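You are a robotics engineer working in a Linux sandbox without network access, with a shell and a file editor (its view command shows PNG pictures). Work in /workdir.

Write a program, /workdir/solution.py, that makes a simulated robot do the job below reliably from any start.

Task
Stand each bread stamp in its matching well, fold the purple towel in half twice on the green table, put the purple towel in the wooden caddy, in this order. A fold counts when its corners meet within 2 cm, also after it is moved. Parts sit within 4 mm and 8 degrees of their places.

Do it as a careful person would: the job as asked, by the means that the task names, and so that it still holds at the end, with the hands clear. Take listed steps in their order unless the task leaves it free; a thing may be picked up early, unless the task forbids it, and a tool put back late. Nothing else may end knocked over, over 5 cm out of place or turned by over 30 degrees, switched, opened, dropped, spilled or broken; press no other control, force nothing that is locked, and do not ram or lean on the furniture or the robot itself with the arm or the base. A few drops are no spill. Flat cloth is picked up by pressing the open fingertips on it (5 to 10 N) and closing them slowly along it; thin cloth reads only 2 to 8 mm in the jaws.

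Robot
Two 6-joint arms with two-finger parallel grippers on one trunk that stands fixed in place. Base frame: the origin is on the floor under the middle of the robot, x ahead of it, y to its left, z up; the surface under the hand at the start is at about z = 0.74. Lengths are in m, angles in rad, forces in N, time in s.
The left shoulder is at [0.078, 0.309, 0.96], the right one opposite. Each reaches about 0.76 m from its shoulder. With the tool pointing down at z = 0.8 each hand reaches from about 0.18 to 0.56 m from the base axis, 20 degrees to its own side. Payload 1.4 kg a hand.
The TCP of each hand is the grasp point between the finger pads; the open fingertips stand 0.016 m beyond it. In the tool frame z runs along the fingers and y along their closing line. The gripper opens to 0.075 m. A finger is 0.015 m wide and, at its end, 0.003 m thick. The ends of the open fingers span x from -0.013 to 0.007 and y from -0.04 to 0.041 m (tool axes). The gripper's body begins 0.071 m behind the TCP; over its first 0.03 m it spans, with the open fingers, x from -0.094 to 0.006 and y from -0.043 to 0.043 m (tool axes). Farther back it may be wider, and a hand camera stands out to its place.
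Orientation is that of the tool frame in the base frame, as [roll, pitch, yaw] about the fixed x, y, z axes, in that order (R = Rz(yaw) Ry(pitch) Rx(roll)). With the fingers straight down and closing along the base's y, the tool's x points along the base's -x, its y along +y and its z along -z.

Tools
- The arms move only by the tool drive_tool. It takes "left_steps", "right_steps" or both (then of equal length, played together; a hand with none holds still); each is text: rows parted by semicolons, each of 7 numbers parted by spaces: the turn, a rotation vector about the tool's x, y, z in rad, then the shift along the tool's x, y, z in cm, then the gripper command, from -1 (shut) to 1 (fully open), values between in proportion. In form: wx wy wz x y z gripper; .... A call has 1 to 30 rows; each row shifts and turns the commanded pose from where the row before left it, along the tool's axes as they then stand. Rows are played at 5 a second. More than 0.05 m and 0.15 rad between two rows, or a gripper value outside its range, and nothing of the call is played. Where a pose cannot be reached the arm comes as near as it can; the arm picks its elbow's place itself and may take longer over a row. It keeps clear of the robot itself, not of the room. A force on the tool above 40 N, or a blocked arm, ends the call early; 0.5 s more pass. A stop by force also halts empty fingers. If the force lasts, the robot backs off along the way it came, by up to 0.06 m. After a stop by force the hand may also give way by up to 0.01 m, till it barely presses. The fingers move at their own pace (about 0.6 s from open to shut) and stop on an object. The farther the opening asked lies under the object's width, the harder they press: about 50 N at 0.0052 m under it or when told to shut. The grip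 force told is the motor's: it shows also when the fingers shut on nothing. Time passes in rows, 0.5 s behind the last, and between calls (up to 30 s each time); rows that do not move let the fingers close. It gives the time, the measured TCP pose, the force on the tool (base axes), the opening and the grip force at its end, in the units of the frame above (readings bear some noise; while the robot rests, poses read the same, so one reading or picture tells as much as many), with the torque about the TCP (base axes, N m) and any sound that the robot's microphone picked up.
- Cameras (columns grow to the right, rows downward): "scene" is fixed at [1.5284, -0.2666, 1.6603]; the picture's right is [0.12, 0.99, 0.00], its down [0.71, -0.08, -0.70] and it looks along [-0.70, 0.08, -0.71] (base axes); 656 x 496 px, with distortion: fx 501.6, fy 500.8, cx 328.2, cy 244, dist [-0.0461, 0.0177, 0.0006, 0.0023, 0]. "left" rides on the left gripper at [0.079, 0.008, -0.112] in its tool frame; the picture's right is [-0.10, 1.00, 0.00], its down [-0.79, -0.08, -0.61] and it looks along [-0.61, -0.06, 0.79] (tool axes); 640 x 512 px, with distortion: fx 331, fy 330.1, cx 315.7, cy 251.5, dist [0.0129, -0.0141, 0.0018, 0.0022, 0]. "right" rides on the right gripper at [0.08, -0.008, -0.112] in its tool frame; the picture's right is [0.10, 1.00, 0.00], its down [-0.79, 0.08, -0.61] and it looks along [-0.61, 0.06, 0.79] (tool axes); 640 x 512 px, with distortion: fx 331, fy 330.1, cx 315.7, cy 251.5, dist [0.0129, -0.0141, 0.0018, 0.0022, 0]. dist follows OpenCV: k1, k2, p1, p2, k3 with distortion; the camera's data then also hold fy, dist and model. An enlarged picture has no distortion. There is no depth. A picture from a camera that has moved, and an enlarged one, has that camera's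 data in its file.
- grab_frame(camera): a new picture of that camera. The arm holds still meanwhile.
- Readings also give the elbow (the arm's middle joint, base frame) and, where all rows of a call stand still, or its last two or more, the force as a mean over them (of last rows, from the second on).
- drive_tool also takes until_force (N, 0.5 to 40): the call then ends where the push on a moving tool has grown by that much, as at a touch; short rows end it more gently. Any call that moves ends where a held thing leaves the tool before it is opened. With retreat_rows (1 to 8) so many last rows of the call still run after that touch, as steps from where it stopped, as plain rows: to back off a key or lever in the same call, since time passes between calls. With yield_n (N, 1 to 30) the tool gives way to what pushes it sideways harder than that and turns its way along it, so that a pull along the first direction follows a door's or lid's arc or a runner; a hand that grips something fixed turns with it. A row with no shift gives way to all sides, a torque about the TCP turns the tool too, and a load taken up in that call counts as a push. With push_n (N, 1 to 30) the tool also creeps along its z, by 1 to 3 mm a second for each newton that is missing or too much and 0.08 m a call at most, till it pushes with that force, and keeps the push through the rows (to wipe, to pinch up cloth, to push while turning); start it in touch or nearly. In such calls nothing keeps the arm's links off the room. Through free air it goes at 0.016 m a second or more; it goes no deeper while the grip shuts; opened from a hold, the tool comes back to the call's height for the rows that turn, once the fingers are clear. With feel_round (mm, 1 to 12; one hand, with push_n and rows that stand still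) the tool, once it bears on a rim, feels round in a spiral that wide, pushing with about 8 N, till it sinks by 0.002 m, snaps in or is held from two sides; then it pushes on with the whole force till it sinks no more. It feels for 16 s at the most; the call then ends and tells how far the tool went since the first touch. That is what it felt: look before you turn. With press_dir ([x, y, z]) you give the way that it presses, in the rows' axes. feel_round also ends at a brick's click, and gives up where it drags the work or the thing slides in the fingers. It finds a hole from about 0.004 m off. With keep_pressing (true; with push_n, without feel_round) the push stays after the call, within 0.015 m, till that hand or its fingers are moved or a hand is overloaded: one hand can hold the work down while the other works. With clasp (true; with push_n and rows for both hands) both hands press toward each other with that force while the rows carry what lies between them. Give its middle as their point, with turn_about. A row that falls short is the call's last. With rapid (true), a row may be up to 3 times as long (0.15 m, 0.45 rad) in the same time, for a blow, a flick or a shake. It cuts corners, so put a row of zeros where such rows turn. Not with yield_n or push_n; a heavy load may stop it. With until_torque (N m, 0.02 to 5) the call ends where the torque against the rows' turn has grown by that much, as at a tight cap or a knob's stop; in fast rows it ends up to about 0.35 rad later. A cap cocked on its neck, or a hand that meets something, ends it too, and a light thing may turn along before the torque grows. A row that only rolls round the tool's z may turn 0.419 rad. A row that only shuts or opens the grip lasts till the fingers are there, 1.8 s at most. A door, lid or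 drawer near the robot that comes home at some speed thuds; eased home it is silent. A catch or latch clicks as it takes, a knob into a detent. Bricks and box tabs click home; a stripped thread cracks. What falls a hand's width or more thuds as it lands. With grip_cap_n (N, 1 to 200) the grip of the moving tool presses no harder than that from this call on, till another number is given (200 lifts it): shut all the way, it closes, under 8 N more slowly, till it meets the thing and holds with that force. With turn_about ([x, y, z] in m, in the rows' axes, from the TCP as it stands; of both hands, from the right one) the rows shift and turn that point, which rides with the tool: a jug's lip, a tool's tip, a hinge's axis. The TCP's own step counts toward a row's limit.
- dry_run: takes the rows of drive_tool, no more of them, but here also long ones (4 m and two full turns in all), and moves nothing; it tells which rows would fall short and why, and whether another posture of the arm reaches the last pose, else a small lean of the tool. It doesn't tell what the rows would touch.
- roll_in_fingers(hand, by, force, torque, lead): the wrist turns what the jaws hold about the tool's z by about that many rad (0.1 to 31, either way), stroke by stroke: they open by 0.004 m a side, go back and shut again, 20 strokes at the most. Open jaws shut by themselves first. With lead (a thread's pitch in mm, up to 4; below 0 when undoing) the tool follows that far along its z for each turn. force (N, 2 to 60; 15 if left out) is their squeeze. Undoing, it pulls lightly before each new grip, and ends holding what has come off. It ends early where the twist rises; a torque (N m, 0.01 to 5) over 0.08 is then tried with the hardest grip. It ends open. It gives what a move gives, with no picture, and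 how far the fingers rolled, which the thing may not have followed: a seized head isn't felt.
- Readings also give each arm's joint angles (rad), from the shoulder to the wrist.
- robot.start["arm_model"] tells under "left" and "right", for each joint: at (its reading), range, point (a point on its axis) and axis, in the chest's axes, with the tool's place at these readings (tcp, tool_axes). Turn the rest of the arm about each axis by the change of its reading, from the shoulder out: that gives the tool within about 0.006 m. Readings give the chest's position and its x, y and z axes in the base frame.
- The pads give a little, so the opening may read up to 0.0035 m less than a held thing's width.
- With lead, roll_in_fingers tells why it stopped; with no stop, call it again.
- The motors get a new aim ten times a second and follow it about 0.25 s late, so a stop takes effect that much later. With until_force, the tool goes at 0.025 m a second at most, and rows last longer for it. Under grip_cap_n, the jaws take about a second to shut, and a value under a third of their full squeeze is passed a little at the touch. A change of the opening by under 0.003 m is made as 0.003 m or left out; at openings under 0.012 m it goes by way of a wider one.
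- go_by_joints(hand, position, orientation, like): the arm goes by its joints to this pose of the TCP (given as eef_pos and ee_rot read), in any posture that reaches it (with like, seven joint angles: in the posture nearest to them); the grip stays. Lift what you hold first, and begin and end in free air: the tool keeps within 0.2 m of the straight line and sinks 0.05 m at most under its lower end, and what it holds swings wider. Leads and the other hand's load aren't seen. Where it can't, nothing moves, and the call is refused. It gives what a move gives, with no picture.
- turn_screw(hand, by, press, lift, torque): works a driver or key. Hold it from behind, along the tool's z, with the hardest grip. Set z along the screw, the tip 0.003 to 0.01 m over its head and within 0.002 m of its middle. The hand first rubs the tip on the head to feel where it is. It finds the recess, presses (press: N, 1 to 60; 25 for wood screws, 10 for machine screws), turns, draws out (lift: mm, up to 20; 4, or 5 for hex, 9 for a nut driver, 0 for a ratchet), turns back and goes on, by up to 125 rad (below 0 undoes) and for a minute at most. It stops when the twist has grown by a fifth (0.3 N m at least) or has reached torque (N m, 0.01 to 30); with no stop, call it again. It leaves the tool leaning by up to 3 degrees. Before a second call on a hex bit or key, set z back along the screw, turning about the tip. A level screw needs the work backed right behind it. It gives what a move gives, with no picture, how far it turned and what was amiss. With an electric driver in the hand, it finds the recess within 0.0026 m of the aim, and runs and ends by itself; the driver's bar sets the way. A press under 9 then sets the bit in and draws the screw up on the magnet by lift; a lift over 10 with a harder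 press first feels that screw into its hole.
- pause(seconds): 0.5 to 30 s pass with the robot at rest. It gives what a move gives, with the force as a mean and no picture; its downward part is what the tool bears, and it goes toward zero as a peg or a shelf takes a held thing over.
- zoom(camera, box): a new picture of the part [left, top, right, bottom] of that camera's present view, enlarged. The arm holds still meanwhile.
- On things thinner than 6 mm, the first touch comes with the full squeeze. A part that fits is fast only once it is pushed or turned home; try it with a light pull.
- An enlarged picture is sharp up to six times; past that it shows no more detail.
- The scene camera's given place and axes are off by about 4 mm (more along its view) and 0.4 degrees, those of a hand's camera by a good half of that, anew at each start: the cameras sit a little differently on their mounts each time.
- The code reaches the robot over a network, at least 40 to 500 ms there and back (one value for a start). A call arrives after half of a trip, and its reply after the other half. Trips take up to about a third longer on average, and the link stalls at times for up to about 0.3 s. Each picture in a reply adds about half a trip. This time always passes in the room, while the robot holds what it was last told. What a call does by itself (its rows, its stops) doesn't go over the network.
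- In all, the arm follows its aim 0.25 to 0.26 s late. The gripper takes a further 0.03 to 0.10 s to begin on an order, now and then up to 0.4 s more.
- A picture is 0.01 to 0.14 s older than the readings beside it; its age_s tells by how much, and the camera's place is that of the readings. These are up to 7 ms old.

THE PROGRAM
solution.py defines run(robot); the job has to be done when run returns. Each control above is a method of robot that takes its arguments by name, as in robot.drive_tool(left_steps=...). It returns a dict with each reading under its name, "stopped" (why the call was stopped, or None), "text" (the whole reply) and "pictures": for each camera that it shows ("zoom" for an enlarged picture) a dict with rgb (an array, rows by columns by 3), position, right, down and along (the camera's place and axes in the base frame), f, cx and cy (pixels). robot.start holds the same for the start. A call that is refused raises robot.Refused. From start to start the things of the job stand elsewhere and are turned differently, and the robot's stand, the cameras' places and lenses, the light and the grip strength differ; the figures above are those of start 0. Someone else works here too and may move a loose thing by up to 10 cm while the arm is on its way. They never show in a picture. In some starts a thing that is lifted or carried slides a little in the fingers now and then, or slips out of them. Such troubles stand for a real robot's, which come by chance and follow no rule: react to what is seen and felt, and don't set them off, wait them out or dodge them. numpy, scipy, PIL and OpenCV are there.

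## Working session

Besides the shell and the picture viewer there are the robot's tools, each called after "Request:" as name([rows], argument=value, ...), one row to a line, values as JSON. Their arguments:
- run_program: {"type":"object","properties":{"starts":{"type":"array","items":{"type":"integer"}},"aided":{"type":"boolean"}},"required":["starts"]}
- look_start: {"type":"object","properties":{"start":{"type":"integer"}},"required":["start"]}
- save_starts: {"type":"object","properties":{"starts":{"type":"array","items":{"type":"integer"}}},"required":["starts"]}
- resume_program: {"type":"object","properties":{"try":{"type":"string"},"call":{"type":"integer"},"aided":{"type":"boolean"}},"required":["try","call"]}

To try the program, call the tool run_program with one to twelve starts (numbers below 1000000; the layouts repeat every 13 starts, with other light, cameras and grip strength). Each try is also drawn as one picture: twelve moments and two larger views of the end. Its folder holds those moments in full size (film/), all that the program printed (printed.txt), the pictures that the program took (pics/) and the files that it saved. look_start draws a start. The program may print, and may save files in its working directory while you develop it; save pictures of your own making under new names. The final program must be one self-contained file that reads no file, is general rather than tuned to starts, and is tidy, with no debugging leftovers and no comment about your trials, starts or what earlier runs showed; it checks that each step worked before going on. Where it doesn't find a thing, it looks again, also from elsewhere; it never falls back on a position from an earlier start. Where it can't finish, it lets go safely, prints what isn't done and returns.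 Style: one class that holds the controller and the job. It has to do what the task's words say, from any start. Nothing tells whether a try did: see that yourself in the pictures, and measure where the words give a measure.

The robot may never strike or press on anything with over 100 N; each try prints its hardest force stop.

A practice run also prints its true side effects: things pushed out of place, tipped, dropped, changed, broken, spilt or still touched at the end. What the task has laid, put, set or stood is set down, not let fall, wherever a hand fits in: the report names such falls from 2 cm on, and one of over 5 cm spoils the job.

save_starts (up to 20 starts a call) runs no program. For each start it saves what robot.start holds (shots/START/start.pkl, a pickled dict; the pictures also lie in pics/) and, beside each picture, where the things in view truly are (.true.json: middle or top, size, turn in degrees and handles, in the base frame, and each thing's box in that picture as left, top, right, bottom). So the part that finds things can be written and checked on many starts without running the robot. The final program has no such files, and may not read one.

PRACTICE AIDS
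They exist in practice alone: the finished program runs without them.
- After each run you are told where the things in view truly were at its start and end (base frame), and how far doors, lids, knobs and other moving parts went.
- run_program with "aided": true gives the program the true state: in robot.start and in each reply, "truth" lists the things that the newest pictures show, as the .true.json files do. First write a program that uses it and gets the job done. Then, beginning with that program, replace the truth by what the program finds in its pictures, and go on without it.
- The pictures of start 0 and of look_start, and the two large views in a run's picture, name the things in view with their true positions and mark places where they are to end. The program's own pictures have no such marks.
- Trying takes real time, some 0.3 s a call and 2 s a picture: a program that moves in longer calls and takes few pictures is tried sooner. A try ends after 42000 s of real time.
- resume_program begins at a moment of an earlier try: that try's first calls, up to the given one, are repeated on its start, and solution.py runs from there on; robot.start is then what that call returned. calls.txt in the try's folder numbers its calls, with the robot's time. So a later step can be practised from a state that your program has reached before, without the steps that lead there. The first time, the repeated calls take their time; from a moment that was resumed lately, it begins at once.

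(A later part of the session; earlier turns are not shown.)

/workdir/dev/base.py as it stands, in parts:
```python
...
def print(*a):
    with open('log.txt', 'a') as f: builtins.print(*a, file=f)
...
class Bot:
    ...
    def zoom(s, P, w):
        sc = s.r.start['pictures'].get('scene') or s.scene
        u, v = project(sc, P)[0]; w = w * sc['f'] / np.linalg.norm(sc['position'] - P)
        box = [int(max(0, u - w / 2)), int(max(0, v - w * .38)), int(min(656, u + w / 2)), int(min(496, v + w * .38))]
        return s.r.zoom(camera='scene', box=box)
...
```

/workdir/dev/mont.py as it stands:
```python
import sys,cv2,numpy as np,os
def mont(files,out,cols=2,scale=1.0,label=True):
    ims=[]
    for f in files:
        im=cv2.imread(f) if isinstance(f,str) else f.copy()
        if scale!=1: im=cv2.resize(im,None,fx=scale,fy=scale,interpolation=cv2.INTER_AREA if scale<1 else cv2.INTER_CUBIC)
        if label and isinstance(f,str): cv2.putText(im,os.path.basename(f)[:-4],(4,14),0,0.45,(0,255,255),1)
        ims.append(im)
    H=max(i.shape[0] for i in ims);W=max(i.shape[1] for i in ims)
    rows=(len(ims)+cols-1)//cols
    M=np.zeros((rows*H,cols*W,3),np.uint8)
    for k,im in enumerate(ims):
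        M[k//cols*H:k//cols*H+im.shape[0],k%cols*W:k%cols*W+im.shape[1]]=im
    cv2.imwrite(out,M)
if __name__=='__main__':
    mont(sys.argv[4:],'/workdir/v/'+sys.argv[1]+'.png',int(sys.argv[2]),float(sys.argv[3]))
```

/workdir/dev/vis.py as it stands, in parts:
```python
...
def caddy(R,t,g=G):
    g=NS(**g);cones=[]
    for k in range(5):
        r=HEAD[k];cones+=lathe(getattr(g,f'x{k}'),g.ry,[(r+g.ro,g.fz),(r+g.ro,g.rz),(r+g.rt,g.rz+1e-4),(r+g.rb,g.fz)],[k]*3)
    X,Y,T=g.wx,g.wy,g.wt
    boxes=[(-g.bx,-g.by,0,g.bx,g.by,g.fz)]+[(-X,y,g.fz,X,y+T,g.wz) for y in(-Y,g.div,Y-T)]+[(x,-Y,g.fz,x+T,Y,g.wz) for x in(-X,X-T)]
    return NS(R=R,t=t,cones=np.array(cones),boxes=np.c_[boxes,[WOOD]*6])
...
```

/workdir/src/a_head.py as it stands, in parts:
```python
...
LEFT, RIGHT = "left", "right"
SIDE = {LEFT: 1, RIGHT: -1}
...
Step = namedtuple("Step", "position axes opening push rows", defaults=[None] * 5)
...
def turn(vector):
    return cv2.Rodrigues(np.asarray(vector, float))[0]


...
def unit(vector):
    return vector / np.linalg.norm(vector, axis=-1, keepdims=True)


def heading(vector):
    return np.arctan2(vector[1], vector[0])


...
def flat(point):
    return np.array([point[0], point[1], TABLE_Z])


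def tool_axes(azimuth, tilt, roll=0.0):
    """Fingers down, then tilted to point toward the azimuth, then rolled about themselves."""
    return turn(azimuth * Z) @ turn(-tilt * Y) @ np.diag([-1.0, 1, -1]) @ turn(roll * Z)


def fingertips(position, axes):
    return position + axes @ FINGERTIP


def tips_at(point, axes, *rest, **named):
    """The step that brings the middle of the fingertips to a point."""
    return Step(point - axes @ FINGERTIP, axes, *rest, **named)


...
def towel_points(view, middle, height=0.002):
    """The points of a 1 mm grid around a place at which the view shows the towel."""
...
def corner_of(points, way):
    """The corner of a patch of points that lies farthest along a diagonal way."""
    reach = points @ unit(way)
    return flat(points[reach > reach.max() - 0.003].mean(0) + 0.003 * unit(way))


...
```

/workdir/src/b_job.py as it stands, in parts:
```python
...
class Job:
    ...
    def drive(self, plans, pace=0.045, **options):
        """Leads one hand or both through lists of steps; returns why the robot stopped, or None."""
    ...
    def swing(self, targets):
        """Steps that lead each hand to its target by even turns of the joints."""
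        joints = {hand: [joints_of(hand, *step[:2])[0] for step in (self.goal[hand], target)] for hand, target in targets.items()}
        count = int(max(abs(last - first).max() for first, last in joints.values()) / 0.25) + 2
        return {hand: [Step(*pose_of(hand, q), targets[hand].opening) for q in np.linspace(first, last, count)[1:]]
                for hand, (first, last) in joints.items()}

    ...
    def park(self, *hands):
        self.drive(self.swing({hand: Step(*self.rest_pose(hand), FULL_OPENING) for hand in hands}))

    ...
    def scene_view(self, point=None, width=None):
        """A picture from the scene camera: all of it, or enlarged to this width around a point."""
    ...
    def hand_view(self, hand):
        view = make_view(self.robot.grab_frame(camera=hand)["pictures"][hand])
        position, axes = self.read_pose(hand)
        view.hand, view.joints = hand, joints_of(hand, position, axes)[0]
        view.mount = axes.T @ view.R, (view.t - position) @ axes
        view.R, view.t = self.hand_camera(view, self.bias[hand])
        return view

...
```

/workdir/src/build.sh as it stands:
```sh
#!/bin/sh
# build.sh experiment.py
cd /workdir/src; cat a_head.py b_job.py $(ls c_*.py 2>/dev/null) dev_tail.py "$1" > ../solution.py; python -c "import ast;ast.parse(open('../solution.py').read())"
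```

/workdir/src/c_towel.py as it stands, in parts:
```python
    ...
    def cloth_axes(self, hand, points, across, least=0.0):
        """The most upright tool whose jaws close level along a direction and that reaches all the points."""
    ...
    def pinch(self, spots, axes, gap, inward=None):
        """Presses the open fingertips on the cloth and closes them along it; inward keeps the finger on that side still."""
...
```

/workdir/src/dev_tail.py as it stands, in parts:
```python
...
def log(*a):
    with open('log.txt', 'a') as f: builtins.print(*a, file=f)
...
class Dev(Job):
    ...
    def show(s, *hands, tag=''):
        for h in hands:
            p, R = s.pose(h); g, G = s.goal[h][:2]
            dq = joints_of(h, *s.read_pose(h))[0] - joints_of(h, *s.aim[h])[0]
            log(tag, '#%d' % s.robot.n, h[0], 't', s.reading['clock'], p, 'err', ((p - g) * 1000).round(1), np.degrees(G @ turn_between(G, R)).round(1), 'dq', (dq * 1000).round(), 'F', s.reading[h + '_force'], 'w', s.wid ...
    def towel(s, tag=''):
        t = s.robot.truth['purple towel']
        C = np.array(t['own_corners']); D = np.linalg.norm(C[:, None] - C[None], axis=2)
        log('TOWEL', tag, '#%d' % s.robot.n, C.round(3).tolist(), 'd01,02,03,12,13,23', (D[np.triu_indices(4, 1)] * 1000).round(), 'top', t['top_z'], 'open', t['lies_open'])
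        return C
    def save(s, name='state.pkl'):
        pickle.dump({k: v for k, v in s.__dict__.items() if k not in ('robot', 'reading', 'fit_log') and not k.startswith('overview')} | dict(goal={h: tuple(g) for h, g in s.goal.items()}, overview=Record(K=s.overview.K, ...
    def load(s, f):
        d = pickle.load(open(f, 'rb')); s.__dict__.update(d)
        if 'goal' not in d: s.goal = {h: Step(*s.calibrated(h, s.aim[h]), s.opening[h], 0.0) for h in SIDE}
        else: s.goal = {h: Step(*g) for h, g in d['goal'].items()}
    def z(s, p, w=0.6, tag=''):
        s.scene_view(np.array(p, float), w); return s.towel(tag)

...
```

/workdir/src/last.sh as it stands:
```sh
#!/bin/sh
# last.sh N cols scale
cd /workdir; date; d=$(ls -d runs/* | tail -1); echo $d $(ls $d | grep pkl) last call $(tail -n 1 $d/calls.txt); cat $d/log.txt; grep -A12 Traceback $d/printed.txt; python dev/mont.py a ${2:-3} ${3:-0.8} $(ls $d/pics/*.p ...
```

View /workdir/v/a.png

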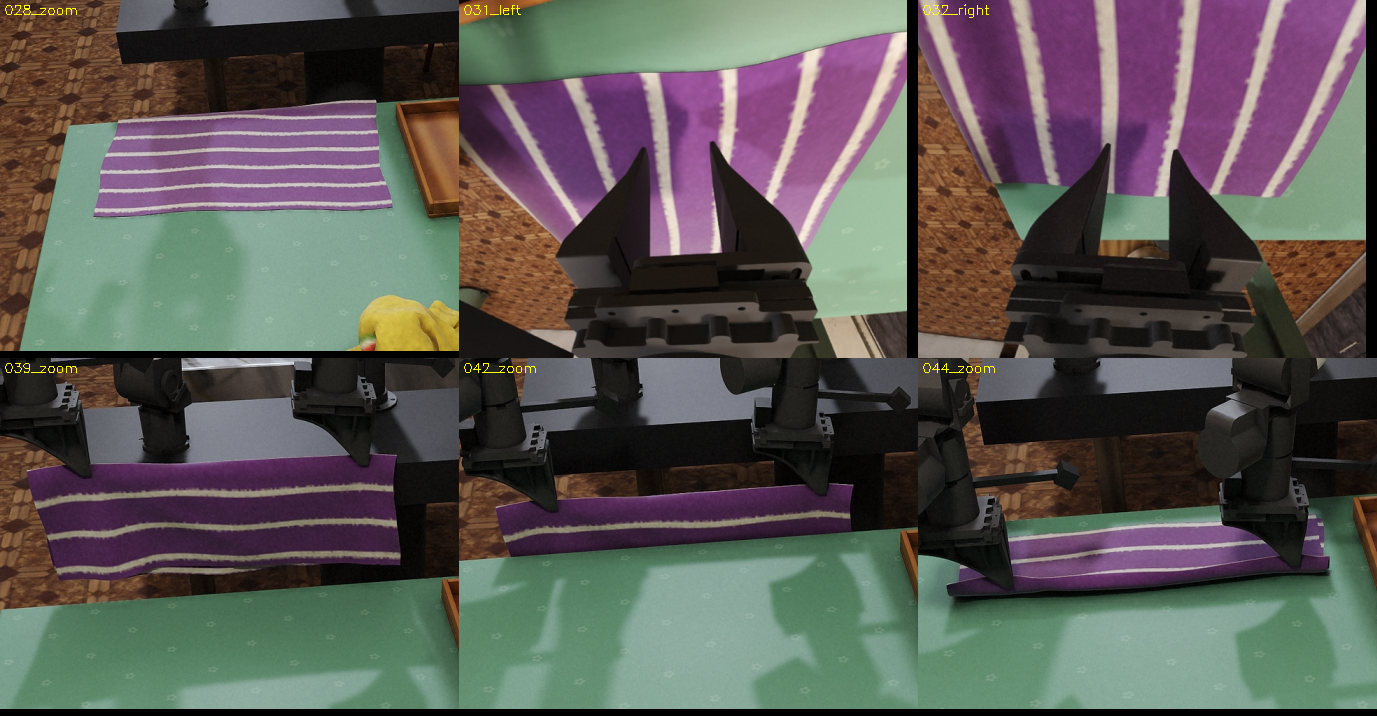

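```bash
cd /workdir/src; cat >> dev_tail.py <<'EOF'
def _strip(j, mid):
    view = j.scene_view(np.array(mid), 0.6); P = towel_points(view, mid, 0.003)
    K = [corner_of(P, s * X + u * Y) for s, u in ((1, 1), (-1, 1), (-1, -1), (1, -1))]
    j.towel('strip'); log('K', np.array(K)[:, :2].round(3).tolist())
    return view, P, K
Dev.strip = _strip
EOF
cat > e10.py <<'EOF'
def run(robot):
    j = Dev(robot); j.load('/workdir/runs/018_start4/035_state.pkl'); t0 = time.time()
    log('caddy yaw', heading(j.caddy.R[:, 0]), 'fix', cv2.Rodrigues(j.scene_fix[0])[0].ravel(), j.scene_fix[1], j.bias)
    T = {h: fingertips(*j.goal[h][:2]) for h in SIDE}; R = {LEFT: turn(-0.15 * X) @ j.R[LEFT], RIGHT: j.R[RIGHT]}
    j.drive({h: [tips_at(T[h] + [0.012, 0, -0.003], R[h], 0.024, rows=2), tips_at(T[h] + [0.03, 0, -0.003], R[h], rows=2), tips_at(T[h] + [0.02, 0, 0.05], R[h])] for h in SIDE})
    j.park(*SIDE); view, P, K = j.strip([0.39, -0.22, 0.74]); j.save()
    along = unit(K[1] - K[2]); across = np.cross(along, Z); mid = (K[1] + K[2]) / 2
    band = P[abs((P - mid) @ along) < 0.03]; t = (band - mid) @ across; log('width', t.min(), t.max())
    M = mid + (t.min() + t.max()) / 2 * across
    A = j.cloth_axes(RIGHT, [M + 0.03 * Z, M + 0.26 * Z], along); log(A[:, 2])
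    j.drive(j.swing({RIGHT: tips_at(M + 0.07 * Z, A, 0.045)}))
    j.hand_view(RIGHT); j.M, j.A, j.along = M, A, along; j.save(); log('real', time.time() - t0)
EOF
./build.sh e10.py
```

```text
(no output)
```

Request:
resume_program(try="018_start4", call=35, aided=true)

```text
start 4: the program ran to its end; ended at 87 s after 5 calls; force stops 0; side effects: none; picture: runs/019_start4/film.png
truly, at the start (base frame, m): wooden caddy middle [0.47, 0.19, 0.755], turned 90.0 degrees; smallest bread stamp middle [0.479, 0.393, 0.796], turned 92.0 degrees; small bread stamp middle [0.612, 0.427, 0.796], turned 101.0 degrees; medium bread stamp middle [0.342, 0.416, 0.796], turned -164.0 degrees; large bread stamp middle [0.418, 0.391, 0.796], turned 92.0 degrees; largest bread stamp middle [0.546, 0.395, 0.796], turned 92.0 degrees; purple towel middle [0.457, -0.304, 0.741], its own corners [[0.643, -0.087, 0.741], [0.329, -0.055, 0.742], [0.278, -0.513, 0.741], [0.593, -0.546, 0.74]], 100% lying open; green table top [0.67, 0.07, 0.74], turned 90.0 degrees; wooden caddy top [0.47, 0.154, 0.748], turned 90.0 degrees; stamp board middle [0.482, 0.393, 0.745], turned 92.0 degrees
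truly, at the end (base frame, m): wooden caddy middle [0.47, 0.19, 0.755], turned 90.0 degrees; smallest bread stamp middle [0.479, 0.393, 0.796], turned 92.0 degrees; small bread stamp middle [0.612, 0.427, 0.796], turned 101.0 degrees; medium bread stamp middle [0.342, 0.416, 0.796], turned -164.0 degrees; large bread stamp middle [0.418, 0.391, 0.796], turned 92.0 degrees; largest bread stamp middle [0.546, 0.395, 0.796], turned 92.0 degrees; purple towel middle [0.395, -0.228, 0.742], its own corners [[0.327, 0.009, 0.741], [0.32, 0.001, 0.743], [0.324, -0.455, 0.743], [0.322, -0.451, 0.741]], 52% lying open; green table top [0.67, 0.07, 0.74], turned 90.0 degrees; wooden caddy top [0.47, 0.154, 0.748], turned 90.0 degrees; stamp board middle [0.482, 0.393, 0.745], turned 92.0 degrees
```

```bash
cd /workdir/src; ./last.sh 2 2 1
```

```text
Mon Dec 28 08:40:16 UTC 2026
runs/019_start4 003_state.pkl 005_state.pkl last call 40 87.3 s grab_frame
caddy yaw 0.016635881059754574 fix [-0.0025 -0.0033  0.0166] [0.0116 0.0124 0.0022] {'left': array([ 0.0033,  0.0009,  0.0023, -0.0239,  0.0134,  0.086 ]), 'right': array([ 0.0101,  0.004 ,  0.0088, -0.0237,  0.0622,  0.0162])}
TOWEL strip #3 [[0.327, 0.009, 0.741], [0.32, 0.001, 0.743], [0.324, -0.455, 0.743], [0.322, -0.451, 0.741]] d01,02,03,12,13,23 [ 11. 464. 460. 456. 452.   5.] top 0.756 open 0.52
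K [[0.472, -0.006], [0.33, -0.004], [0.341, -0.46], [0.496, -0.463]]
width -0.009848994854635003 0.1458463046552528
[ 0.1494  0.0035 -0.9888]
real 52.09165167808533
```

View /workdir/v/a.png

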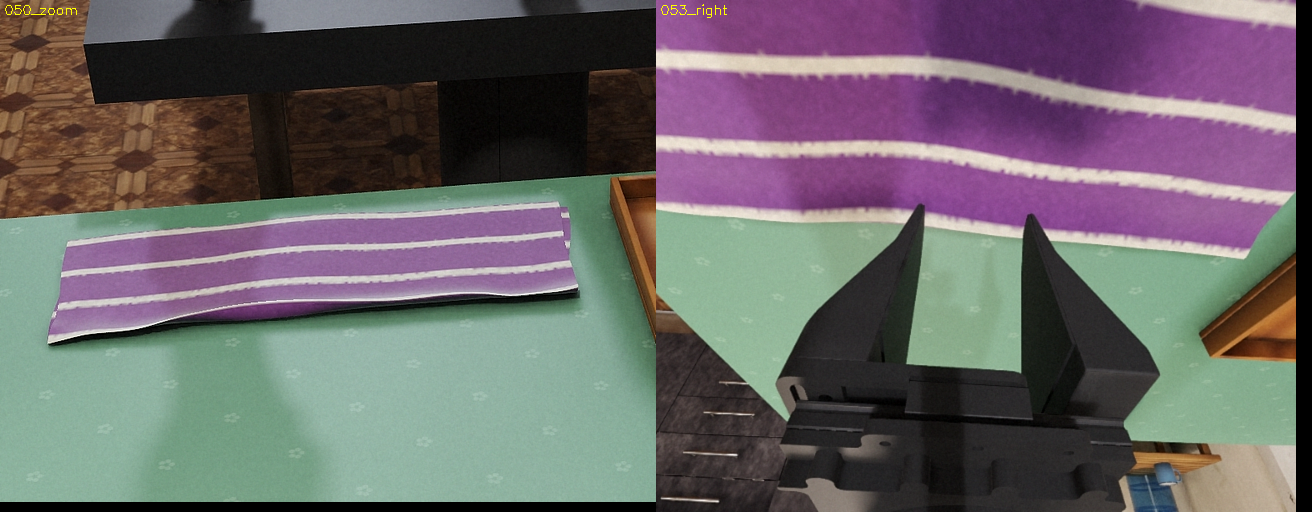

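```bash
cd /workdir/src; cat > e11.py <<'EOF'
def run(robot):
    j = Dev(robot); j.load('/workdir/runs/019_start4/005_state.pkl'); t0 = time.time()
    M, A = j.M, tool_axes(0, 0)
    j.drive(j.swing({RIGHT: tips_at(M + 0.21 * Z - 0.06 * X, A, 0.075)}))
    P = towel_points(j.hand_view(RIGHT), M, 0.003)
    K = [corner_of(P, s * X + u * Y) for s, u in ((1, 1), (-1, 1), (-1, -1), (1, -1))]; log('K', np.array(K)[:, :2].round(3).tolist())
    along = unit(K[1] - K[2]); across = np.cross(along, Z); mid = (K[1] + K[2]) / 2
    M = mid + 0.072 * across; A = tool_axes(heading(across), 0); log(M, heading(across))
    j.drive({RIGHT: [tips_at(M + 0.015 * Z, A, 0.05)]}); j.hand_view(RIGHT); j.z(M, 0.55); j.show(RIGHT)
    j.M, j.A = M, A; j.save()
    j.pinch({RIGHT: M}, {RIGHT: A}, 0.05); j.show(RIGHT)
    B = tool_axes(heading(across), 0.3)
    j.drive({RIGHT: [tips_at(M + 0.02 * Z, A, push=0, rows=2), tips_at(M + 0.26 * Z, A)]}, pace=0.03); j.z(M + 0.13 * Z, 0.5, 'hang'); j.save()
    y = j.table_corner[1]
    j.drive({RIGHT: [tips_at(flat([0.39, y - 0.035]) + 0.26 * Z, A), tips_at(flat([0.39, y - 0.035]) + 0.06 * Z, A)]}, pace=0.035); j.z([0.39, y, 0.7], 0.5, 'low')
    j.drive({RIGHT: [tips_at(flat([0.39, y + 0.1]) + 0.045 * Z, A), tips_at(flat([0.39, y + 0.25]) + 0.02 * Z, A)]}, pace=0.025); j.z([0.39, y + 0.13, 0.74], 0.45, 'laid')
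    j.save(); log('real', time.time() - t0)
EOF
./build.sh e11.py
```

```text
(no output)
```

Request:
resume_program(try="019_start4", call=40, aided=true)

```text
start 4: the program crashed; ended at 96 s after 6 calls; force stops 0; side effects: bc towel is still touched; picture: runs/020_start4/film.png
truly, at the start (base frame, m): wooden caddy middle [0.47, 0.19, 0.755], turned 90.0 degrees; smallest bread stamp middle [0.479, 0.393, 0.796], turned 92.0 degrees; small bread stamp middle [0.612, 0.427, 0.796], turned 101.0 degrees; medium bread stamp middle [0.342, 0.416, 0.796], turned -164.0 degrees; large bread stamp middle [0.418, 0.391, 0.796], turned 92.0 degrees; largest bread stamp middle [0.546, 0.395, 0.796], turned 92.0 degrees; purple towel middle [0.457, -0.304, 0.741], its own corners [[0.643, -0.087, 0.741], [0.329, -0.055, 0.742], [0.278, -0.513, 0.741], [0.593, -0.546, 0.74]], 100% lying open; green table top [0.67, 0.07, 0.74], turned 90.0 degrees; wooden caddy top [0.47, 0.154, 0.748], turned 90.0 degrees; stamp board middle [0.482, 0.393, 0.745], turned 92.0 degrees
truly, at the end (base frame, m): wooden caddy middle [0.47, 0.19, 0.755], turned 90.0 degrees; smallest bread stamp middle [0.479, 0.393, 0.796], turned 92.0 degrees; small bread stamp middle [0.612, 0.427, 0.796], turned 101.0 degrees; medium bread stamp middle [0.342, 0.416, 0.796], turned -164.0 degrees; large bread stamp middle [0.418, 0.391, 0.796], turned 92.0 degrees; largest bread stamp middle [0.546, 0.395, 0.796], turned 92.0 degrees; purple towel middle [0.4, -0.226, 0.744], its own corners [[0.33, -0.005, 0.741], [0.318, -0.024, 0.743], [0.341, -0.434, 0.743], [0.339, -0.431, 0.741]], 47% lying open; green table top [0.67, 0.07, 0.74], turned 90.0 degrees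; wooden caddy top [0.47, 0.154, 0.748], turned 90.0 degrees; stamp board middle [0.482, 0.393, 0.745], turned 92.0 degrees
Traceback (most recent call last):
  File "solution.py", line 765, in run
    j.drive({RIGHT: [tips_at(M + 0.02 * Z, A, push=0, rows=2), tips_at(M + 0.26 * Z, A)]}, pace=0.03); j.z(M + 0.13 * Z, 0.5, 'hang'); j.save()
    ~~~~~~~^^^^^^^^^^^^^^^^^^^^^^^^^^^^^^^^^^^^^^^^^^^^^^^^^^^^^^^^^^^^^^^^^^^^^^^^^^^^^^^^^^^^^^^^^^
  File "solution.py", line 507, in drive
    raise Trouble(f"the {hand} hand can't reach that far")
<run_path>.Trouble: the right hand can't reach that far
```

```bash
cd /workdir/src; ./last.sh 6 3 0.7
```

```text
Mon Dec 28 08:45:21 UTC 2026
runs/020_start4 005_state.pkl last call 46 95.6 s drive_tool
K [[0.473, -0.004], [0.317, -0.004], [0.327, -0.458], [0.481, -0.459]]
[ 0.3937 -0.2295  0.74  ] 0.02148953302761013
TOWEL  #5 [[0.327, 0.009, 0.741], [0.32, 0.001, 0.743], [0.324, -0.455, 0.743], [0.322, -0.451, 0.741]] d01,02,03,12,13,23 [ 11. 464. 460. 456. 452.   5.] top 0.756 open 0.52
 #5 r t 91.2 [ 0.3904 -0.2282  0.7721] err [-0.2  1.3  1.1] [ 0.1  0.3 -0.1] dq [ 2.  1. -6. 10. -3.  4.] F [-4.5, 0.0, 2.0] w 0.05 0.1
 #6 r t 95.6 [ 0.3892 -0.2289  0.7535] err [-1.4  0.7 -0.5] [ 0.1  0.4 -0.1] dq [  1. -29. -17.  38.  -8.   2.] F [-0.7, 0.3, 7.9] w 0.0025 56.8
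Traceback (most recent call last):
  File "solution.py", line 765, in run
    j.drive({RIGHT: [tips_at(M + 0.02 * Z, A, push=0, rows=2), tips_at(M + 0.26 * Z, A)]}, pace=0.03); j.z(M + 0.13 * Z, 0.5, 'hang'); j.save()
    ~~~~~~~^^^^^^^^^^^^^^^^^^^^^^^^^^^^^^^^^^^^^^^^^^^^^^^^^^^^^^^^^^^^^^^^^^^^^^^^^^^^^^^^^^^^^^^^^^
  File "solution.py", line 507, in drive
    raise Trouble(f"the {hand} hand can't reach that far")
<run_path>.Trouble: the right hand can't reach that far
```

View /workdir/v/a.png

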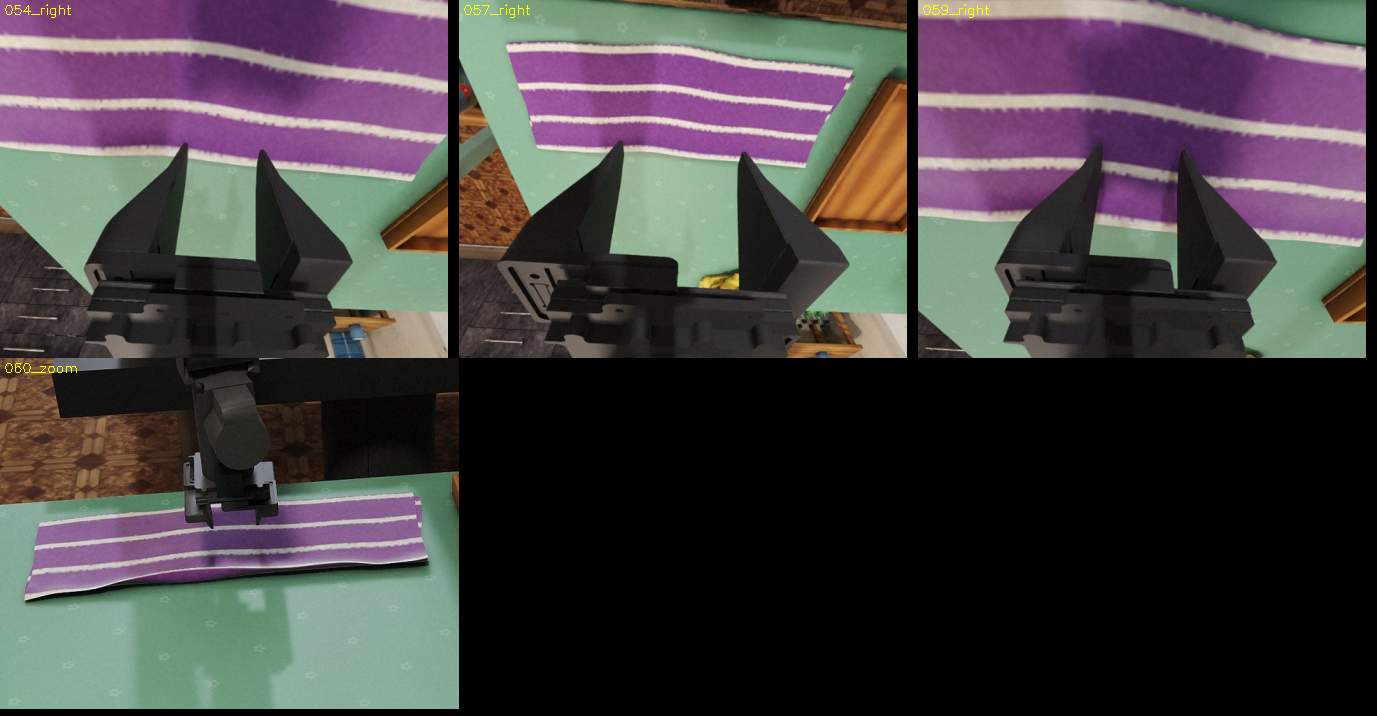

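```bash
cd /workdir/src; cat > e12.py <<'EOF'
def run(robot):
    j = Dev(robot); j.load('/workdir/runs/020_start4/005_state.pkl'); t0 = time.time()
    M, A = j.M, j.A
    j.pinch({RIGHT: M}, {RIGHT: A}, 0.05); j.show(RIGHT); j.hand_view(RIGHT); j.z(M, 0.5, 'pinched')
    B = A @ turn(0.12 * Y); log(B[:, 2])
    if B[0, 2] < 0: B = A @ turn(-0.12 * Y)
    j.drive({RIGHT: [tips_at(M + 0.02 * Z, A, push=0, rows=2), tips_at(M + 0.15 * Z - 0.02 * X, A), tips_at(M + 0.25 * Z - 0.04 * X, B)]}, pace=0.03); j.z(M + 0.13 * Z, 0.5, 'hang'); j.save()
    y = j.table_corner[1]
    j.drive({RIGHT: [tips_at(flat([0.35, y - 0.035]) + 0.24 * Z, B), tips_at(flat([0.39, y - 0.035]) + 0.06 * Z, A)]}, pace=0.035); j.z([0.39, y, 0.7], 0.5, 'low')
    j.drive({RIGHT: [tips_at(flat([0.39, y + 0.1]) + 0.045 * Z, A), tips_at(flat([0.39, y + 0.25]) + 0.02 * Z, A)]}, pace=0.025); j.z([0.39, y + 0.13, 0.74], 0.45, 'laid')
    j.save(); log('real', time.time() - t0)
EOF
./build.sh e12.py
```

```text
(no output)
```

Request:
resume_program(try="020_start4", call=45, aided=true)

```text
start 4: the program ran to its end; ended at 112 s after 9 calls; force stops 0; side effects: bc towel is still touched; picture: runs/021_start4/film.png
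truly, at the start (base frame, m): wooden caddy middle [0.47, 0.19, 0.755], turned 90.0 degrees; smallest bread stamp middle [0.479, 0.393, 0.796], turned 92.0 degrees; small bread stamp middle [0.612, 0.427, 0.796], turned 101.0 degrees; medium bread stamp middle [0.342, 0.416, 0.796], turned -164.0 degrees; large bread stamp middle [0.418, 0.391, 0.796], turned 92.0 degrees; largest bread stamp middle [0.546, 0.395, 0.796], turned 92.0 degrees; purple towel middle [0.457, -0.304, 0.741], its own corners [[0.643, -0.087, 0.741], [0.329, -0.055, 0.742], [0.278, -0.513, 0.741], [0.593, -0.546, 0.74]], 100% lying open; green table top [0.67, 0.07, 0.74], turned 90.0 degrees; wooden caddy top [0.47, 0.154, 0.748], turned 90.0 degrees; stamp board middle [0.482, 0.393, 0.745], turned 92.0 degrees
truly, at the end (base frame, m): wooden caddy middle [0.47, 0.19, 0.755], turned 90.0 degrees; smallest bread stamp middle [0.479, 0.393, 0.796], turned 92.0 degrees; small bread stamp middle [0.612, 0.427, 0.796], turned 101.0 degrees; medium bread stamp middle [0.342, 0.416, 0.796], turned -164.0 degrees; large bread stamp middle [0.418, 0.391, 0.796], turned 92.0 degrees; largest bread stamp middle [0.546, 0.395, 0.796], turned 92.0 degrees; purple towel middle [0.398, -0.37, 0.748], its own corners [[0.343, -0.495, 0.741], [0.321, -0.471, 0.741], [0.331, -0.483, 0.745], [0.327, -0.479, 0.743]], 26% lying open; green table top [0.67, 0.07, 0.74], turned 90.0 degrees; wooden caddy top [0.47, 0.154, 0.748], turned 90.0 degrees; stamp board middle [0.482, 0.393, 0.745], turned 92.0 degrees
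truly, parts that move: noodle machine crank turns from 0 (shut) to 360 (open) degrees: -0 at the start, -0 to -0 on the way, -0 at the end
```

```bash
cd /workdir/src; ./last.sh 5 3 0.7
```

```text
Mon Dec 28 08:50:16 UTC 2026
runs/021_start4 005_state.pkl 009_state.pkl last call 54 112.3 s zoom
 #1 r t 100.9 [ 0.3898 -0.2283  0.7534] err [-0.8  1.3 -0.6] [-0.   0.3 -0.1] dq [  3. -29. -17.  36.  -6.   5.] F [-0.8, 0.2, 7.7] w 0.0067 22.3
TOWEL pinched #3 [[0.329, -0.005, 0.741], [0.317, -0.023, 0.743], [0.337, -0.433, 0.743], [0.336, -0.429, 0.741]] d01,02,03,12,13,23 [ 22. 428. 424. 410. 406.   5.] top 0.778 open 0.47
[-0.1197 -0.0026 -0.9928]
TOWEL hang #5 [[0.326, -0.218, 0.764], [0.306, -0.204, 0.786], [0.292, -0.276, 0.793], [0.315, -0.254, 0.775]] d01,02,03,12,13,23 [33. 73. 39. 74. 52. 37.] top 1.013 open 0.09
TOWEL low #7 [[0.356, -0.545, 0.577], [0.336, -0.53, 0.602], [0.324, -0.6, 0.606], [0.332, -0.589, 0.592]] d01,02,03,12,13,23 [35. 70. 52. 71. 60. 20.] top 0.822 open 0.08
TOWEL laid #9 [[0.343, -0.495, 0.741], [0.321, -0.471, 0.741], [0.331, -0.483, 0.745], [0.327, -0.479, 0.743]] d01,02,03,12,13,23 [33. 17. 23. 16. 10.  6.] top 0.785 open 0.26
real 196.10002875328064
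```

View /workdir/v/a.png

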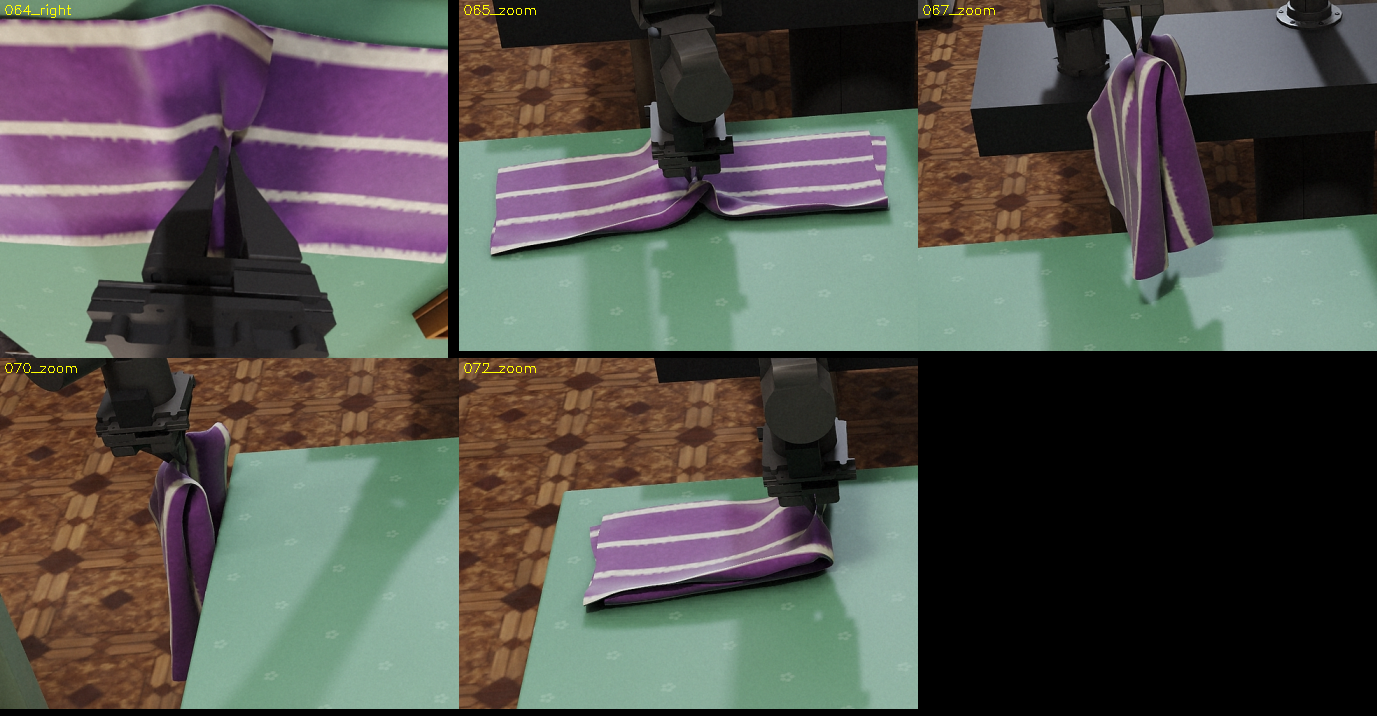

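```bash
cd /workdir/src; cat > e13.py <<'EOF'
def run(robot):
    j = Dev(robot); j.load('/workdir/runs/020_start4/005_state.pkl'); t0 = time.time()
    M, A = j.M, j.A
    def C():
        j.robot.zoom(camera='scene', box=[200, 100, 400, 250]); return np.array(j.robot.truth['purple towel']['own_corners'])[:, :2] * 1000
    c0 = C()
    for F, gap, n, dx in ((16, .04, 6, 0), (4, .04, 6, 0), (8, .04, 1, 0), (8, .04, 6, 0.03), (8, .04, 16, 0)):
        P = M + dx * X
        j.drive({RIGHT: [tips_at(P + 0.006 * Z, A, gap), tips_at(P - 0.002 * Z, A, push=F, rows=3), Step(rows=1), Step(opening=0.012, rows=n), Step(opening=0.0), Step(rows=2)]})
        r = j.reading; c1 = C()
        j.drive({RIGHT: [Step(push=3), Step(opening=gap + 0.008, rows=4), Step(rows=1), tips_at(P + 0.01 * Z, A, push=0, rows=2)]}); c2 = C()
        log((F, gap, n, dx), r['right_force'], r['right_width'], r['right_grip_force'], 'dy', (c1 - c0)[:, 1], 'dx', (c1 - c0)[:, 0], 'after dy', (c2 - c0)[:, 1], 'dx', (c2 - c0)[:, 0]); c0 = c2
    j.z(M, 0.55); log('real', time.time() - t0)
EOF
./build.sh e13.py
```

```text
(no output)
```

Request:
resume_program(try="020_start4", call=45, aided=true)

```text
start 4: the program ran to its end; ended at 137 s after 22 calls; force stops 0; side effects: bc towel is still touched; picture: runs/022_start4/film.png
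truly, at the start (base frame, m): wooden caddy middle [0.47, 0.19, 0.755], turned 90.0 degrees; smallest bread stamp middle [0.479, 0.393, 0.796], turned 92.0 degrees; small bread stamp middle [0.612, 0.427, 0.796], turned 101.0 degrees; medium bread stamp middle [0.342, 0.416, 0.796], turned -164.0 degrees; large bread stamp middle [0.418, 0.391, 0.796], turned 92.0 degrees; largest bread stamp middle [0.546, 0.395, 0.796], turned 92.0 degrees; purple towel middle [0.457, -0.304, 0.741], its own corners [[0.643, -0.087, 0.741], [0.329, -0.055, 0.742], [0.278, -0.513, 0.741], [0.593, -0.546, 0.74]], 100% lying open; green table top [0.67, 0.07, 0.74], turned 90.0 degrees; wooden caddy top [0.47, 0.154, 0.748], turned 90.0 degrees; stamp board middle [0.482, 0.393, 0.745], turned 92.0 degrees
truly, at the end (base frame, m): wooden caddy middle [0.47, 0.19, 0.755], turned 90.0 degrees; smallest bread stamp middle [0.479, 0.393, 0.796], turned 92.0 degrees; small bread stamp middle [0.612, 0.427, 0.796], turned 101.0 degrees; medium bread stamp middle [0.342, 0.416, 0.796], turned -164.0 degrees; large bread stamp middle [0.418, 0.391, 0.796], turned 92.0 degrees; largest bread stamp middle [0.546, 0.395, 0.796], turned 92.0 degrees; purple towel middle [0.392, -0.237, 0.743], its own corners [[0.349, -0.002, 0.741], [0.329, -0.035, 0.743], [0.283, -0.421, 0.741], [0.31, -0.453, 0.742]], 50% lying open; green table top [0.67, 0.07, 0.74], turned 90.0 degrees; wooden caddy top [0.47, 0.154, 0.748], turned 90.0 degrees; stamp board middle [0.482, 0.393, 0.745], turned 92.0 degrees
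```

```bash
cd /workdir/src; ./last.sh 1 1 0.8
```

```text
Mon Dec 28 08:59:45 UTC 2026
runs/022_start4 last call 67 137.0 s zoom
(16, 0.04, 6, 0) [-2.1, -0.3, 15.0] 0.0067 22.4 dy [-10. -22.  23.   9.] dx [  6.   1. -14.  -1.] after dy [ -6. -17.  11.  -4.] dx [  4.   0. -16.  -3.]
(4, 0.04, 6, 0) [1.7, 0.1, 3.0] 0.0023 11.2 dy [ -5. -17.  22.   9.] dx [  4.  -3. -14.  -3.] after dy [ -2. -14.  13.   0.] dx [  4.  -3. -16.  -5.]
(8, 0.04, 1, 0) [1.2, -0.3, 8.4] 0.002 56.6 dy [-4. -3.  5.  6.] dx [-1.  0. -3. -3.] after dy [-1.  0.  1.  2.] dx [ 0.  0. -4. -5.]
  TEXT 14 stopped in row 11 (right hand): the held thing left the tool; the commanded pose is now the measured one
(8, 0.04, 6, 0.03) [0.7, -0.1, 0.3] 0.011 0.3 dy [-4. -3.  1.  0.] dx [5. 4. 1. 2.] after dy [-1. -5. -2. -2.] dx [14. 12.  0.  2.]
  TEXT 18 stopped in row 17 (right hand): the held thing left the tool; the commanded pose is now the measured one
(8, 0.04, 16, 0) [0.2, -0.4, 0.1] 0.019 0.0 dy [-1.  1. -2. -2.] dx [ 0.  0.  0. -1.] after dy [-1.  0. 11.  2.] dx [ 0.  0. -5. -1.]
TOWEL  #22 [[0.349, -0.002, 0.741], [0.329, -0.035, 0.743], [0.283, -0.421, 0.741], [0.31, -0.453, 0.742]] d01,02,03,12,13,23 [ 39. 424. 453. 389. 418.  42.] top 0.767 open 0.5
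real 474.6580877304077
```

```bash
cd /workdir/src; cat > e14.py <<'EOF'
def run(robot):
    j = Dev(robot); j.load('/workdir/runs/019_start4/003_state.pkl'); t0 = time.time()
    gap, s = 0.045, 0.036
    M = flat([0.395, -0.02]); A = j.cloth_axes(RIGHT, [M + 0.03 * Z, M + 0.19 * Z], Y); log(A[:, 2])
    j.drive(j.swing({RIGHT: tips_at(M + 0.08 * Z - 0.04 * X, A, gap)}))
    P = towel_points(j.hand_view(RIGHT), M, 0.003)
    corner, back = corner_of(P, -X + Y), corner_of(P, X + Y)
    line = corner[0] + 0.072; edge = P[abs(P[:, 0] - line) < 0.01][:, 1].max(); log(corner, back, 'edge', edge)
    B = flat([line, edge - s]); M = B + gap / 2 * Y
    j.drive({RIGHT: [tips_at(M + 0.015 * Z, A, gap)]}); j.hand_view(RIGHT); j.B, j.A, j.rel = B, A, corner - B; j.save()
    j.pinch({RIGHT: M}, {RIGHT: A}, gap, {RIGHT: -Y}); j.show(RIGHT); j.hand_view(RIGHT); j.towel('pinched')
    zt = 0.23 - j.rel[1] - 0.02; top = flat([line, j.caddy.t[1] - 0.2])
    j.drive({RIGHT: [tips_at(B + 0.02 * Z, A, push=0, rows=2), tips_at(top + zt * Z, A)]}, pace=0.025)
    j.hand_view(RIGHT); C = j.z([0.39, -0.1, 0.8], 0.55, 'up'); j.save()
    T = flat((C[2] + C[3]) / 2) + [-0.002, -0.003, 0]; E = T + [-j.rel[0], j.rel[1], 0]
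    def L(a): return turn(a * X) @ tool_axes(0, 0.1)
    j.drive({RIGHT: [tips_at(E + 0.13 * Y + 0.125 * Z, L(0.3)), tips_at(E + 0.05 * Y + 0.055 * Z, L(0.7)), tips_at(E + 0.012 * Z, L(0.95))]}, pace=0.02)
    j.show(RIGHT); j.z([0.39, -0.12, 0.75], 0.45, 'down'); j.save()
    j.drive({RIGHT: [tips_at(E + 0.02 * Z + 0.005 * Y, L(0.95), 0.025, rows=2), Step(rows=1), tips_at(E + 0.03 * Z - 0.05 * Y, L(0.95), rows=3), tips_at(E + 0.1 * Z - 0.09 * Y, L(0.6))]})
    j.z([0.39, -0.12, 0.75], 0.4, 'folded'); j.save(); log('real', time.time() - t0)
EOF
./build.sh e14.py
```

```text
(no output)
```

Request:
resume_program(try="019_start4", call=38, aided=true)

```text
start 4: the program ran to its end; ended at 105 s after 14 calls; force stops 0; side effects: none; picture: runs/023_start4/film.png
truly, at the start (base frame, m): wooden caddy middle [0.47, 0.19, 0.755], turned 90.0 degrees; smallest bread stamp middle [0.479, 0.393, 0.796], turned 92.0 degrees; small bread stamp middle [0.612, 0.427, 0.796], turned 101.0 degrees; medium bread stamp middle [0.342, 0.416, 0.796], turned -164.0 degrees; large bread stamp middle [0.418, 0.391, 0.796], turned 92.0 degrees; largest bread stamp middle [0.546, 0.395, 0.796], turned 92.0 degrees; purple towel middle [0.457, -0.304, 0.741], its own corners [[0.643, -0.087, 0.741], [0.329, -0.055, 0.742], [0.278, -0.513, 0.741], [0.593, -0.546, 0.74]], 100% lying open; green table top [0.67, 0.07, 0.74], turned 90.0 degrees; wooden caddy top [0.47, 0.154, 0.748], turned 90.0 degrees; stamp board middle [0.482, 0.393, 0.745], turned 92.0 degrees
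truly, at the end (base frame, m): wooden caddy middle [0.47, 0.19, 0.755], turned 90.0 degrees; smallest bread stamp middle [0.479, 0.393, 0.796], turned 92.0 degrees; small bread stamp middle [0.612, 0.427, 0.796], turned 101.0 degrees; medium bread stamp middle [0.342, 0.416, 0.796], turned -164.0 degrees; large bread stamp middle [0.418, 0.391, 0.796], turned 92.0 degrees; largest bread stamp middle [0.546, 0.395, 0.796], turned 92.0 degrees; purple towel middle [0.412, -0.211, 0.745], its own corners [[0.337, -0.309, 0.749], [0.328, -0.31, 0.744], [0.329, -0.317, 0.743], [0.328, -0.313, 0.741]], 27% lying open; green table top [0.67, 0.07, 0.74], turned 90.0 degrees; wooden caddy top [0.47, 0.154, 0.748], turned 90.0 degrees; stamp board middle [0.482, 0.393, 0.745], turned 92.0 degrees
```

```bash
cd /workdir/src; ./last.sh 6 3 0.7
```

```text
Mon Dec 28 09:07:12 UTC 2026
runs/023_start4 004_state.pkl 010_state.pkl 012_state.pkl 014_state.pkl last call 52 105.3 s zoom
[ 0.0998  0.     -0.995 ]
[0.3264 0.0007 0.74  ] [ 0.4894 -0.0056  0.74  ] edge -0.0019999999999999983
 #6 r t 94.8 [ 0.3914 -0.0309  0.7547] err [-2.5  7.1  1.1] [1.1 0.6 0.2] dq [  8. -37. -32.  15. -31.   6.] F [0.2, 1.5, 7.9] w 0.0029 39.2
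TOWEL pinched #7 [[0.362, 0.01, 0.741], [0.344, 0.006, 0.763], [0.324, -0.441, 0.743], [0.321, -0.436, 0.741]] d01,02,03,12,13,23 [ 29. 453. 448. 448. 443.   6.] top 0.764 open 0.5
TOWEL up #10 [[0.373, 0.032, 0.91], [0.352, 0.035, 0.921], [0.329, -0.318, 0.743], [0.328, -0.313, 0.741]] d01,02,03,12,13,23 [ 24. 390. 387. 396. 393.   5.] top 0.934 open 0.38
 #11 r t 102.4 [ 0.3954 -0.2916  0.7629] err [1.5 0.9 1.8] [-0.6 -0.3  0.1] dq [  6. -13.   7. -11.   7.  11.] F [0.7, 0.5, 1.6] w 0.0028 38.2
TOWEL down #12 [[0.381, -0.246, 0.776], [0.359, -0.26, 0.795], [0.329, -0.318, 0.743], [0.328, -0.313, 0.741]] d01,02,03,12,13,23 [32. 95. 92. 83. 82.  5.] top 0.805 open 0.27
TOWEL folded #14 [[0.337, -0.309, 0.749], [0.328, -0.31, 0.744], [0.329, -0.317, 0.743], [0.328, -0.313, 0.741]] d01,02,03,12,13,23 [10. 13. 13.  7.  4.  5.] top 0.764 open 0.27
real 247.0698778629303
```

View /workdir/v/a.png

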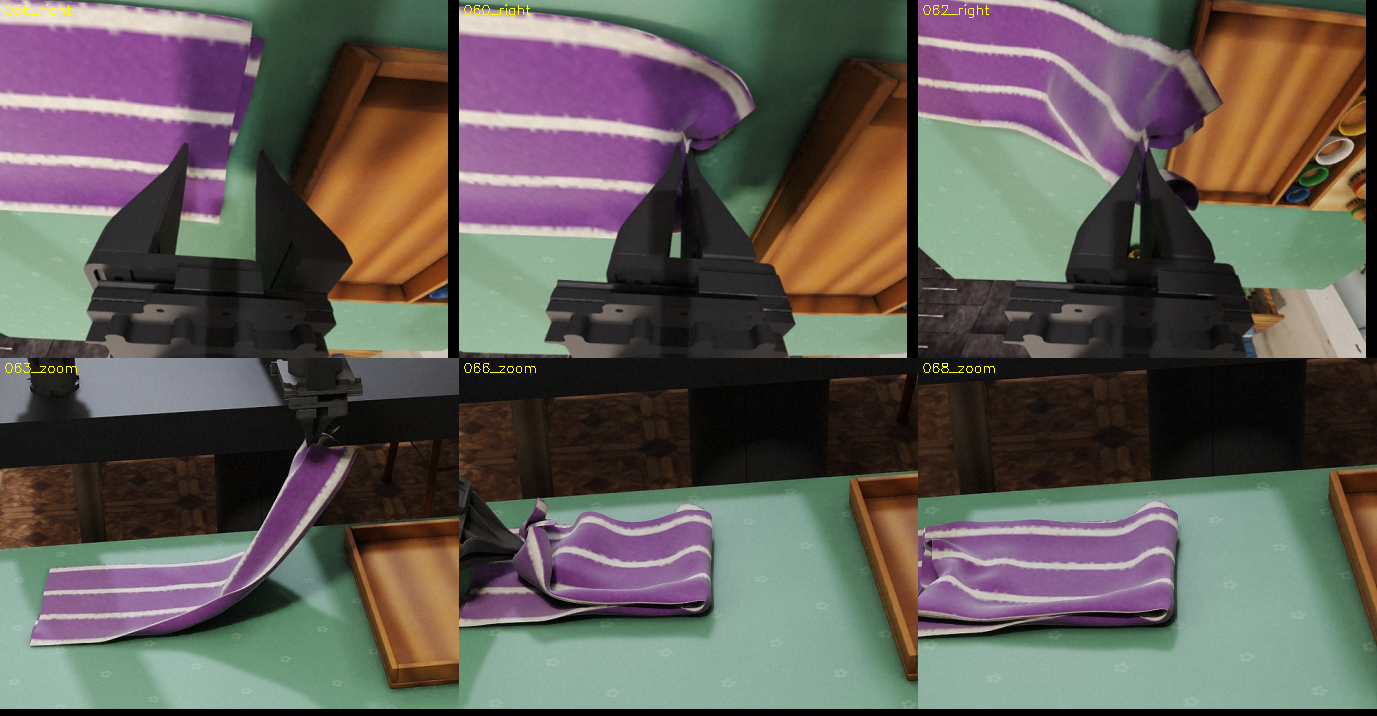

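```bash
cd /workdir; ls runs/023_start4/film; python -c "
import cv2,glob
f=sorted(glob.glob('runs/023_start4/film/*.png'))
for x in f[-3:]: print(x,cv2.imread(x).shape)
"; cat > src/e15.py <<'EOF'
def run(robot):
    j = Dev(robot); j.load('/workdir/runs/023_start4/014_state.pkl'); t0 = time.time()
    j.drive(j.swing({RIGHT: tips_at(flat([0.33, -0.3]) + 0.1 * Z, tool_axes(0, 0), 0.075)})); j.hand_view(RIGHT); j.park(RIGHT)
    j.z([0.4, -0.21, 0.75], 0.36, 'folded'); j.save()
    gap, s = 0.06, 0.05
    M = flat([0.405, -0.11]); A = j.cloth_axes(LEFT, [M + 0.03 * Z], Y); log(A[:, 2])
    j.drive(j.swing({LEFT: tips_at(M + 0.08 * Z - 0.04 * X, A, gap)}))
    P = towel_points(j.hand_view(LEFT), M, 0.01)
    corner, back = corner_of(P, -X + Y), corner_of(P, X + Y)
    line = (corner[0] + back[0]) / 2; edge = P[abs(P[:, 0] - line) < 0.01][:, 1].max(); log(corner, back, 'edge', edge)
    B = flat([line, edge - s]); M = B + gap / 2 * Y
    j.drive({LEFT: [tips_at(M + 0.025 * Z, A, gap)]}); j.hand_view(LEFT); j.B, j.A = B, A; j.save()
    j.pinch({LEFT: M}, {LEFT: A}, gap, {LEFT: -Y}); j.show(LEFT); j.hand_view(LEFT); j.towel('pinched')
    j.drive({LEFT: [tips_at(B + 0.02 * Z, A, push=0, rows=2), tips_at(B + 0.2 * Z + 0.03 * Y, A)]}, pace=0.025); j.show(LEFT)
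    j.z([0.39, -0.1, 0.85], 0.45, 'up'); j.save(); log('real', time.time() - t0)
EOF
cd src; ./build.sh e15.py
```

```text
00_77s.png
01_77s.png
02_84s.png
03_84s.png
04_89s.png
05_89s.png
06_95s.png
07_95s.png
08_102s.png
09_102s.png
10_105s.png
11_105s.png
runs/023_start4/film/09_102s.png (400, 640, 3)
runs/023_start4/film/10_105s.png (400, 640, 3)
runs/023_start4/film/11_105s.png (400, 640, 3)
```

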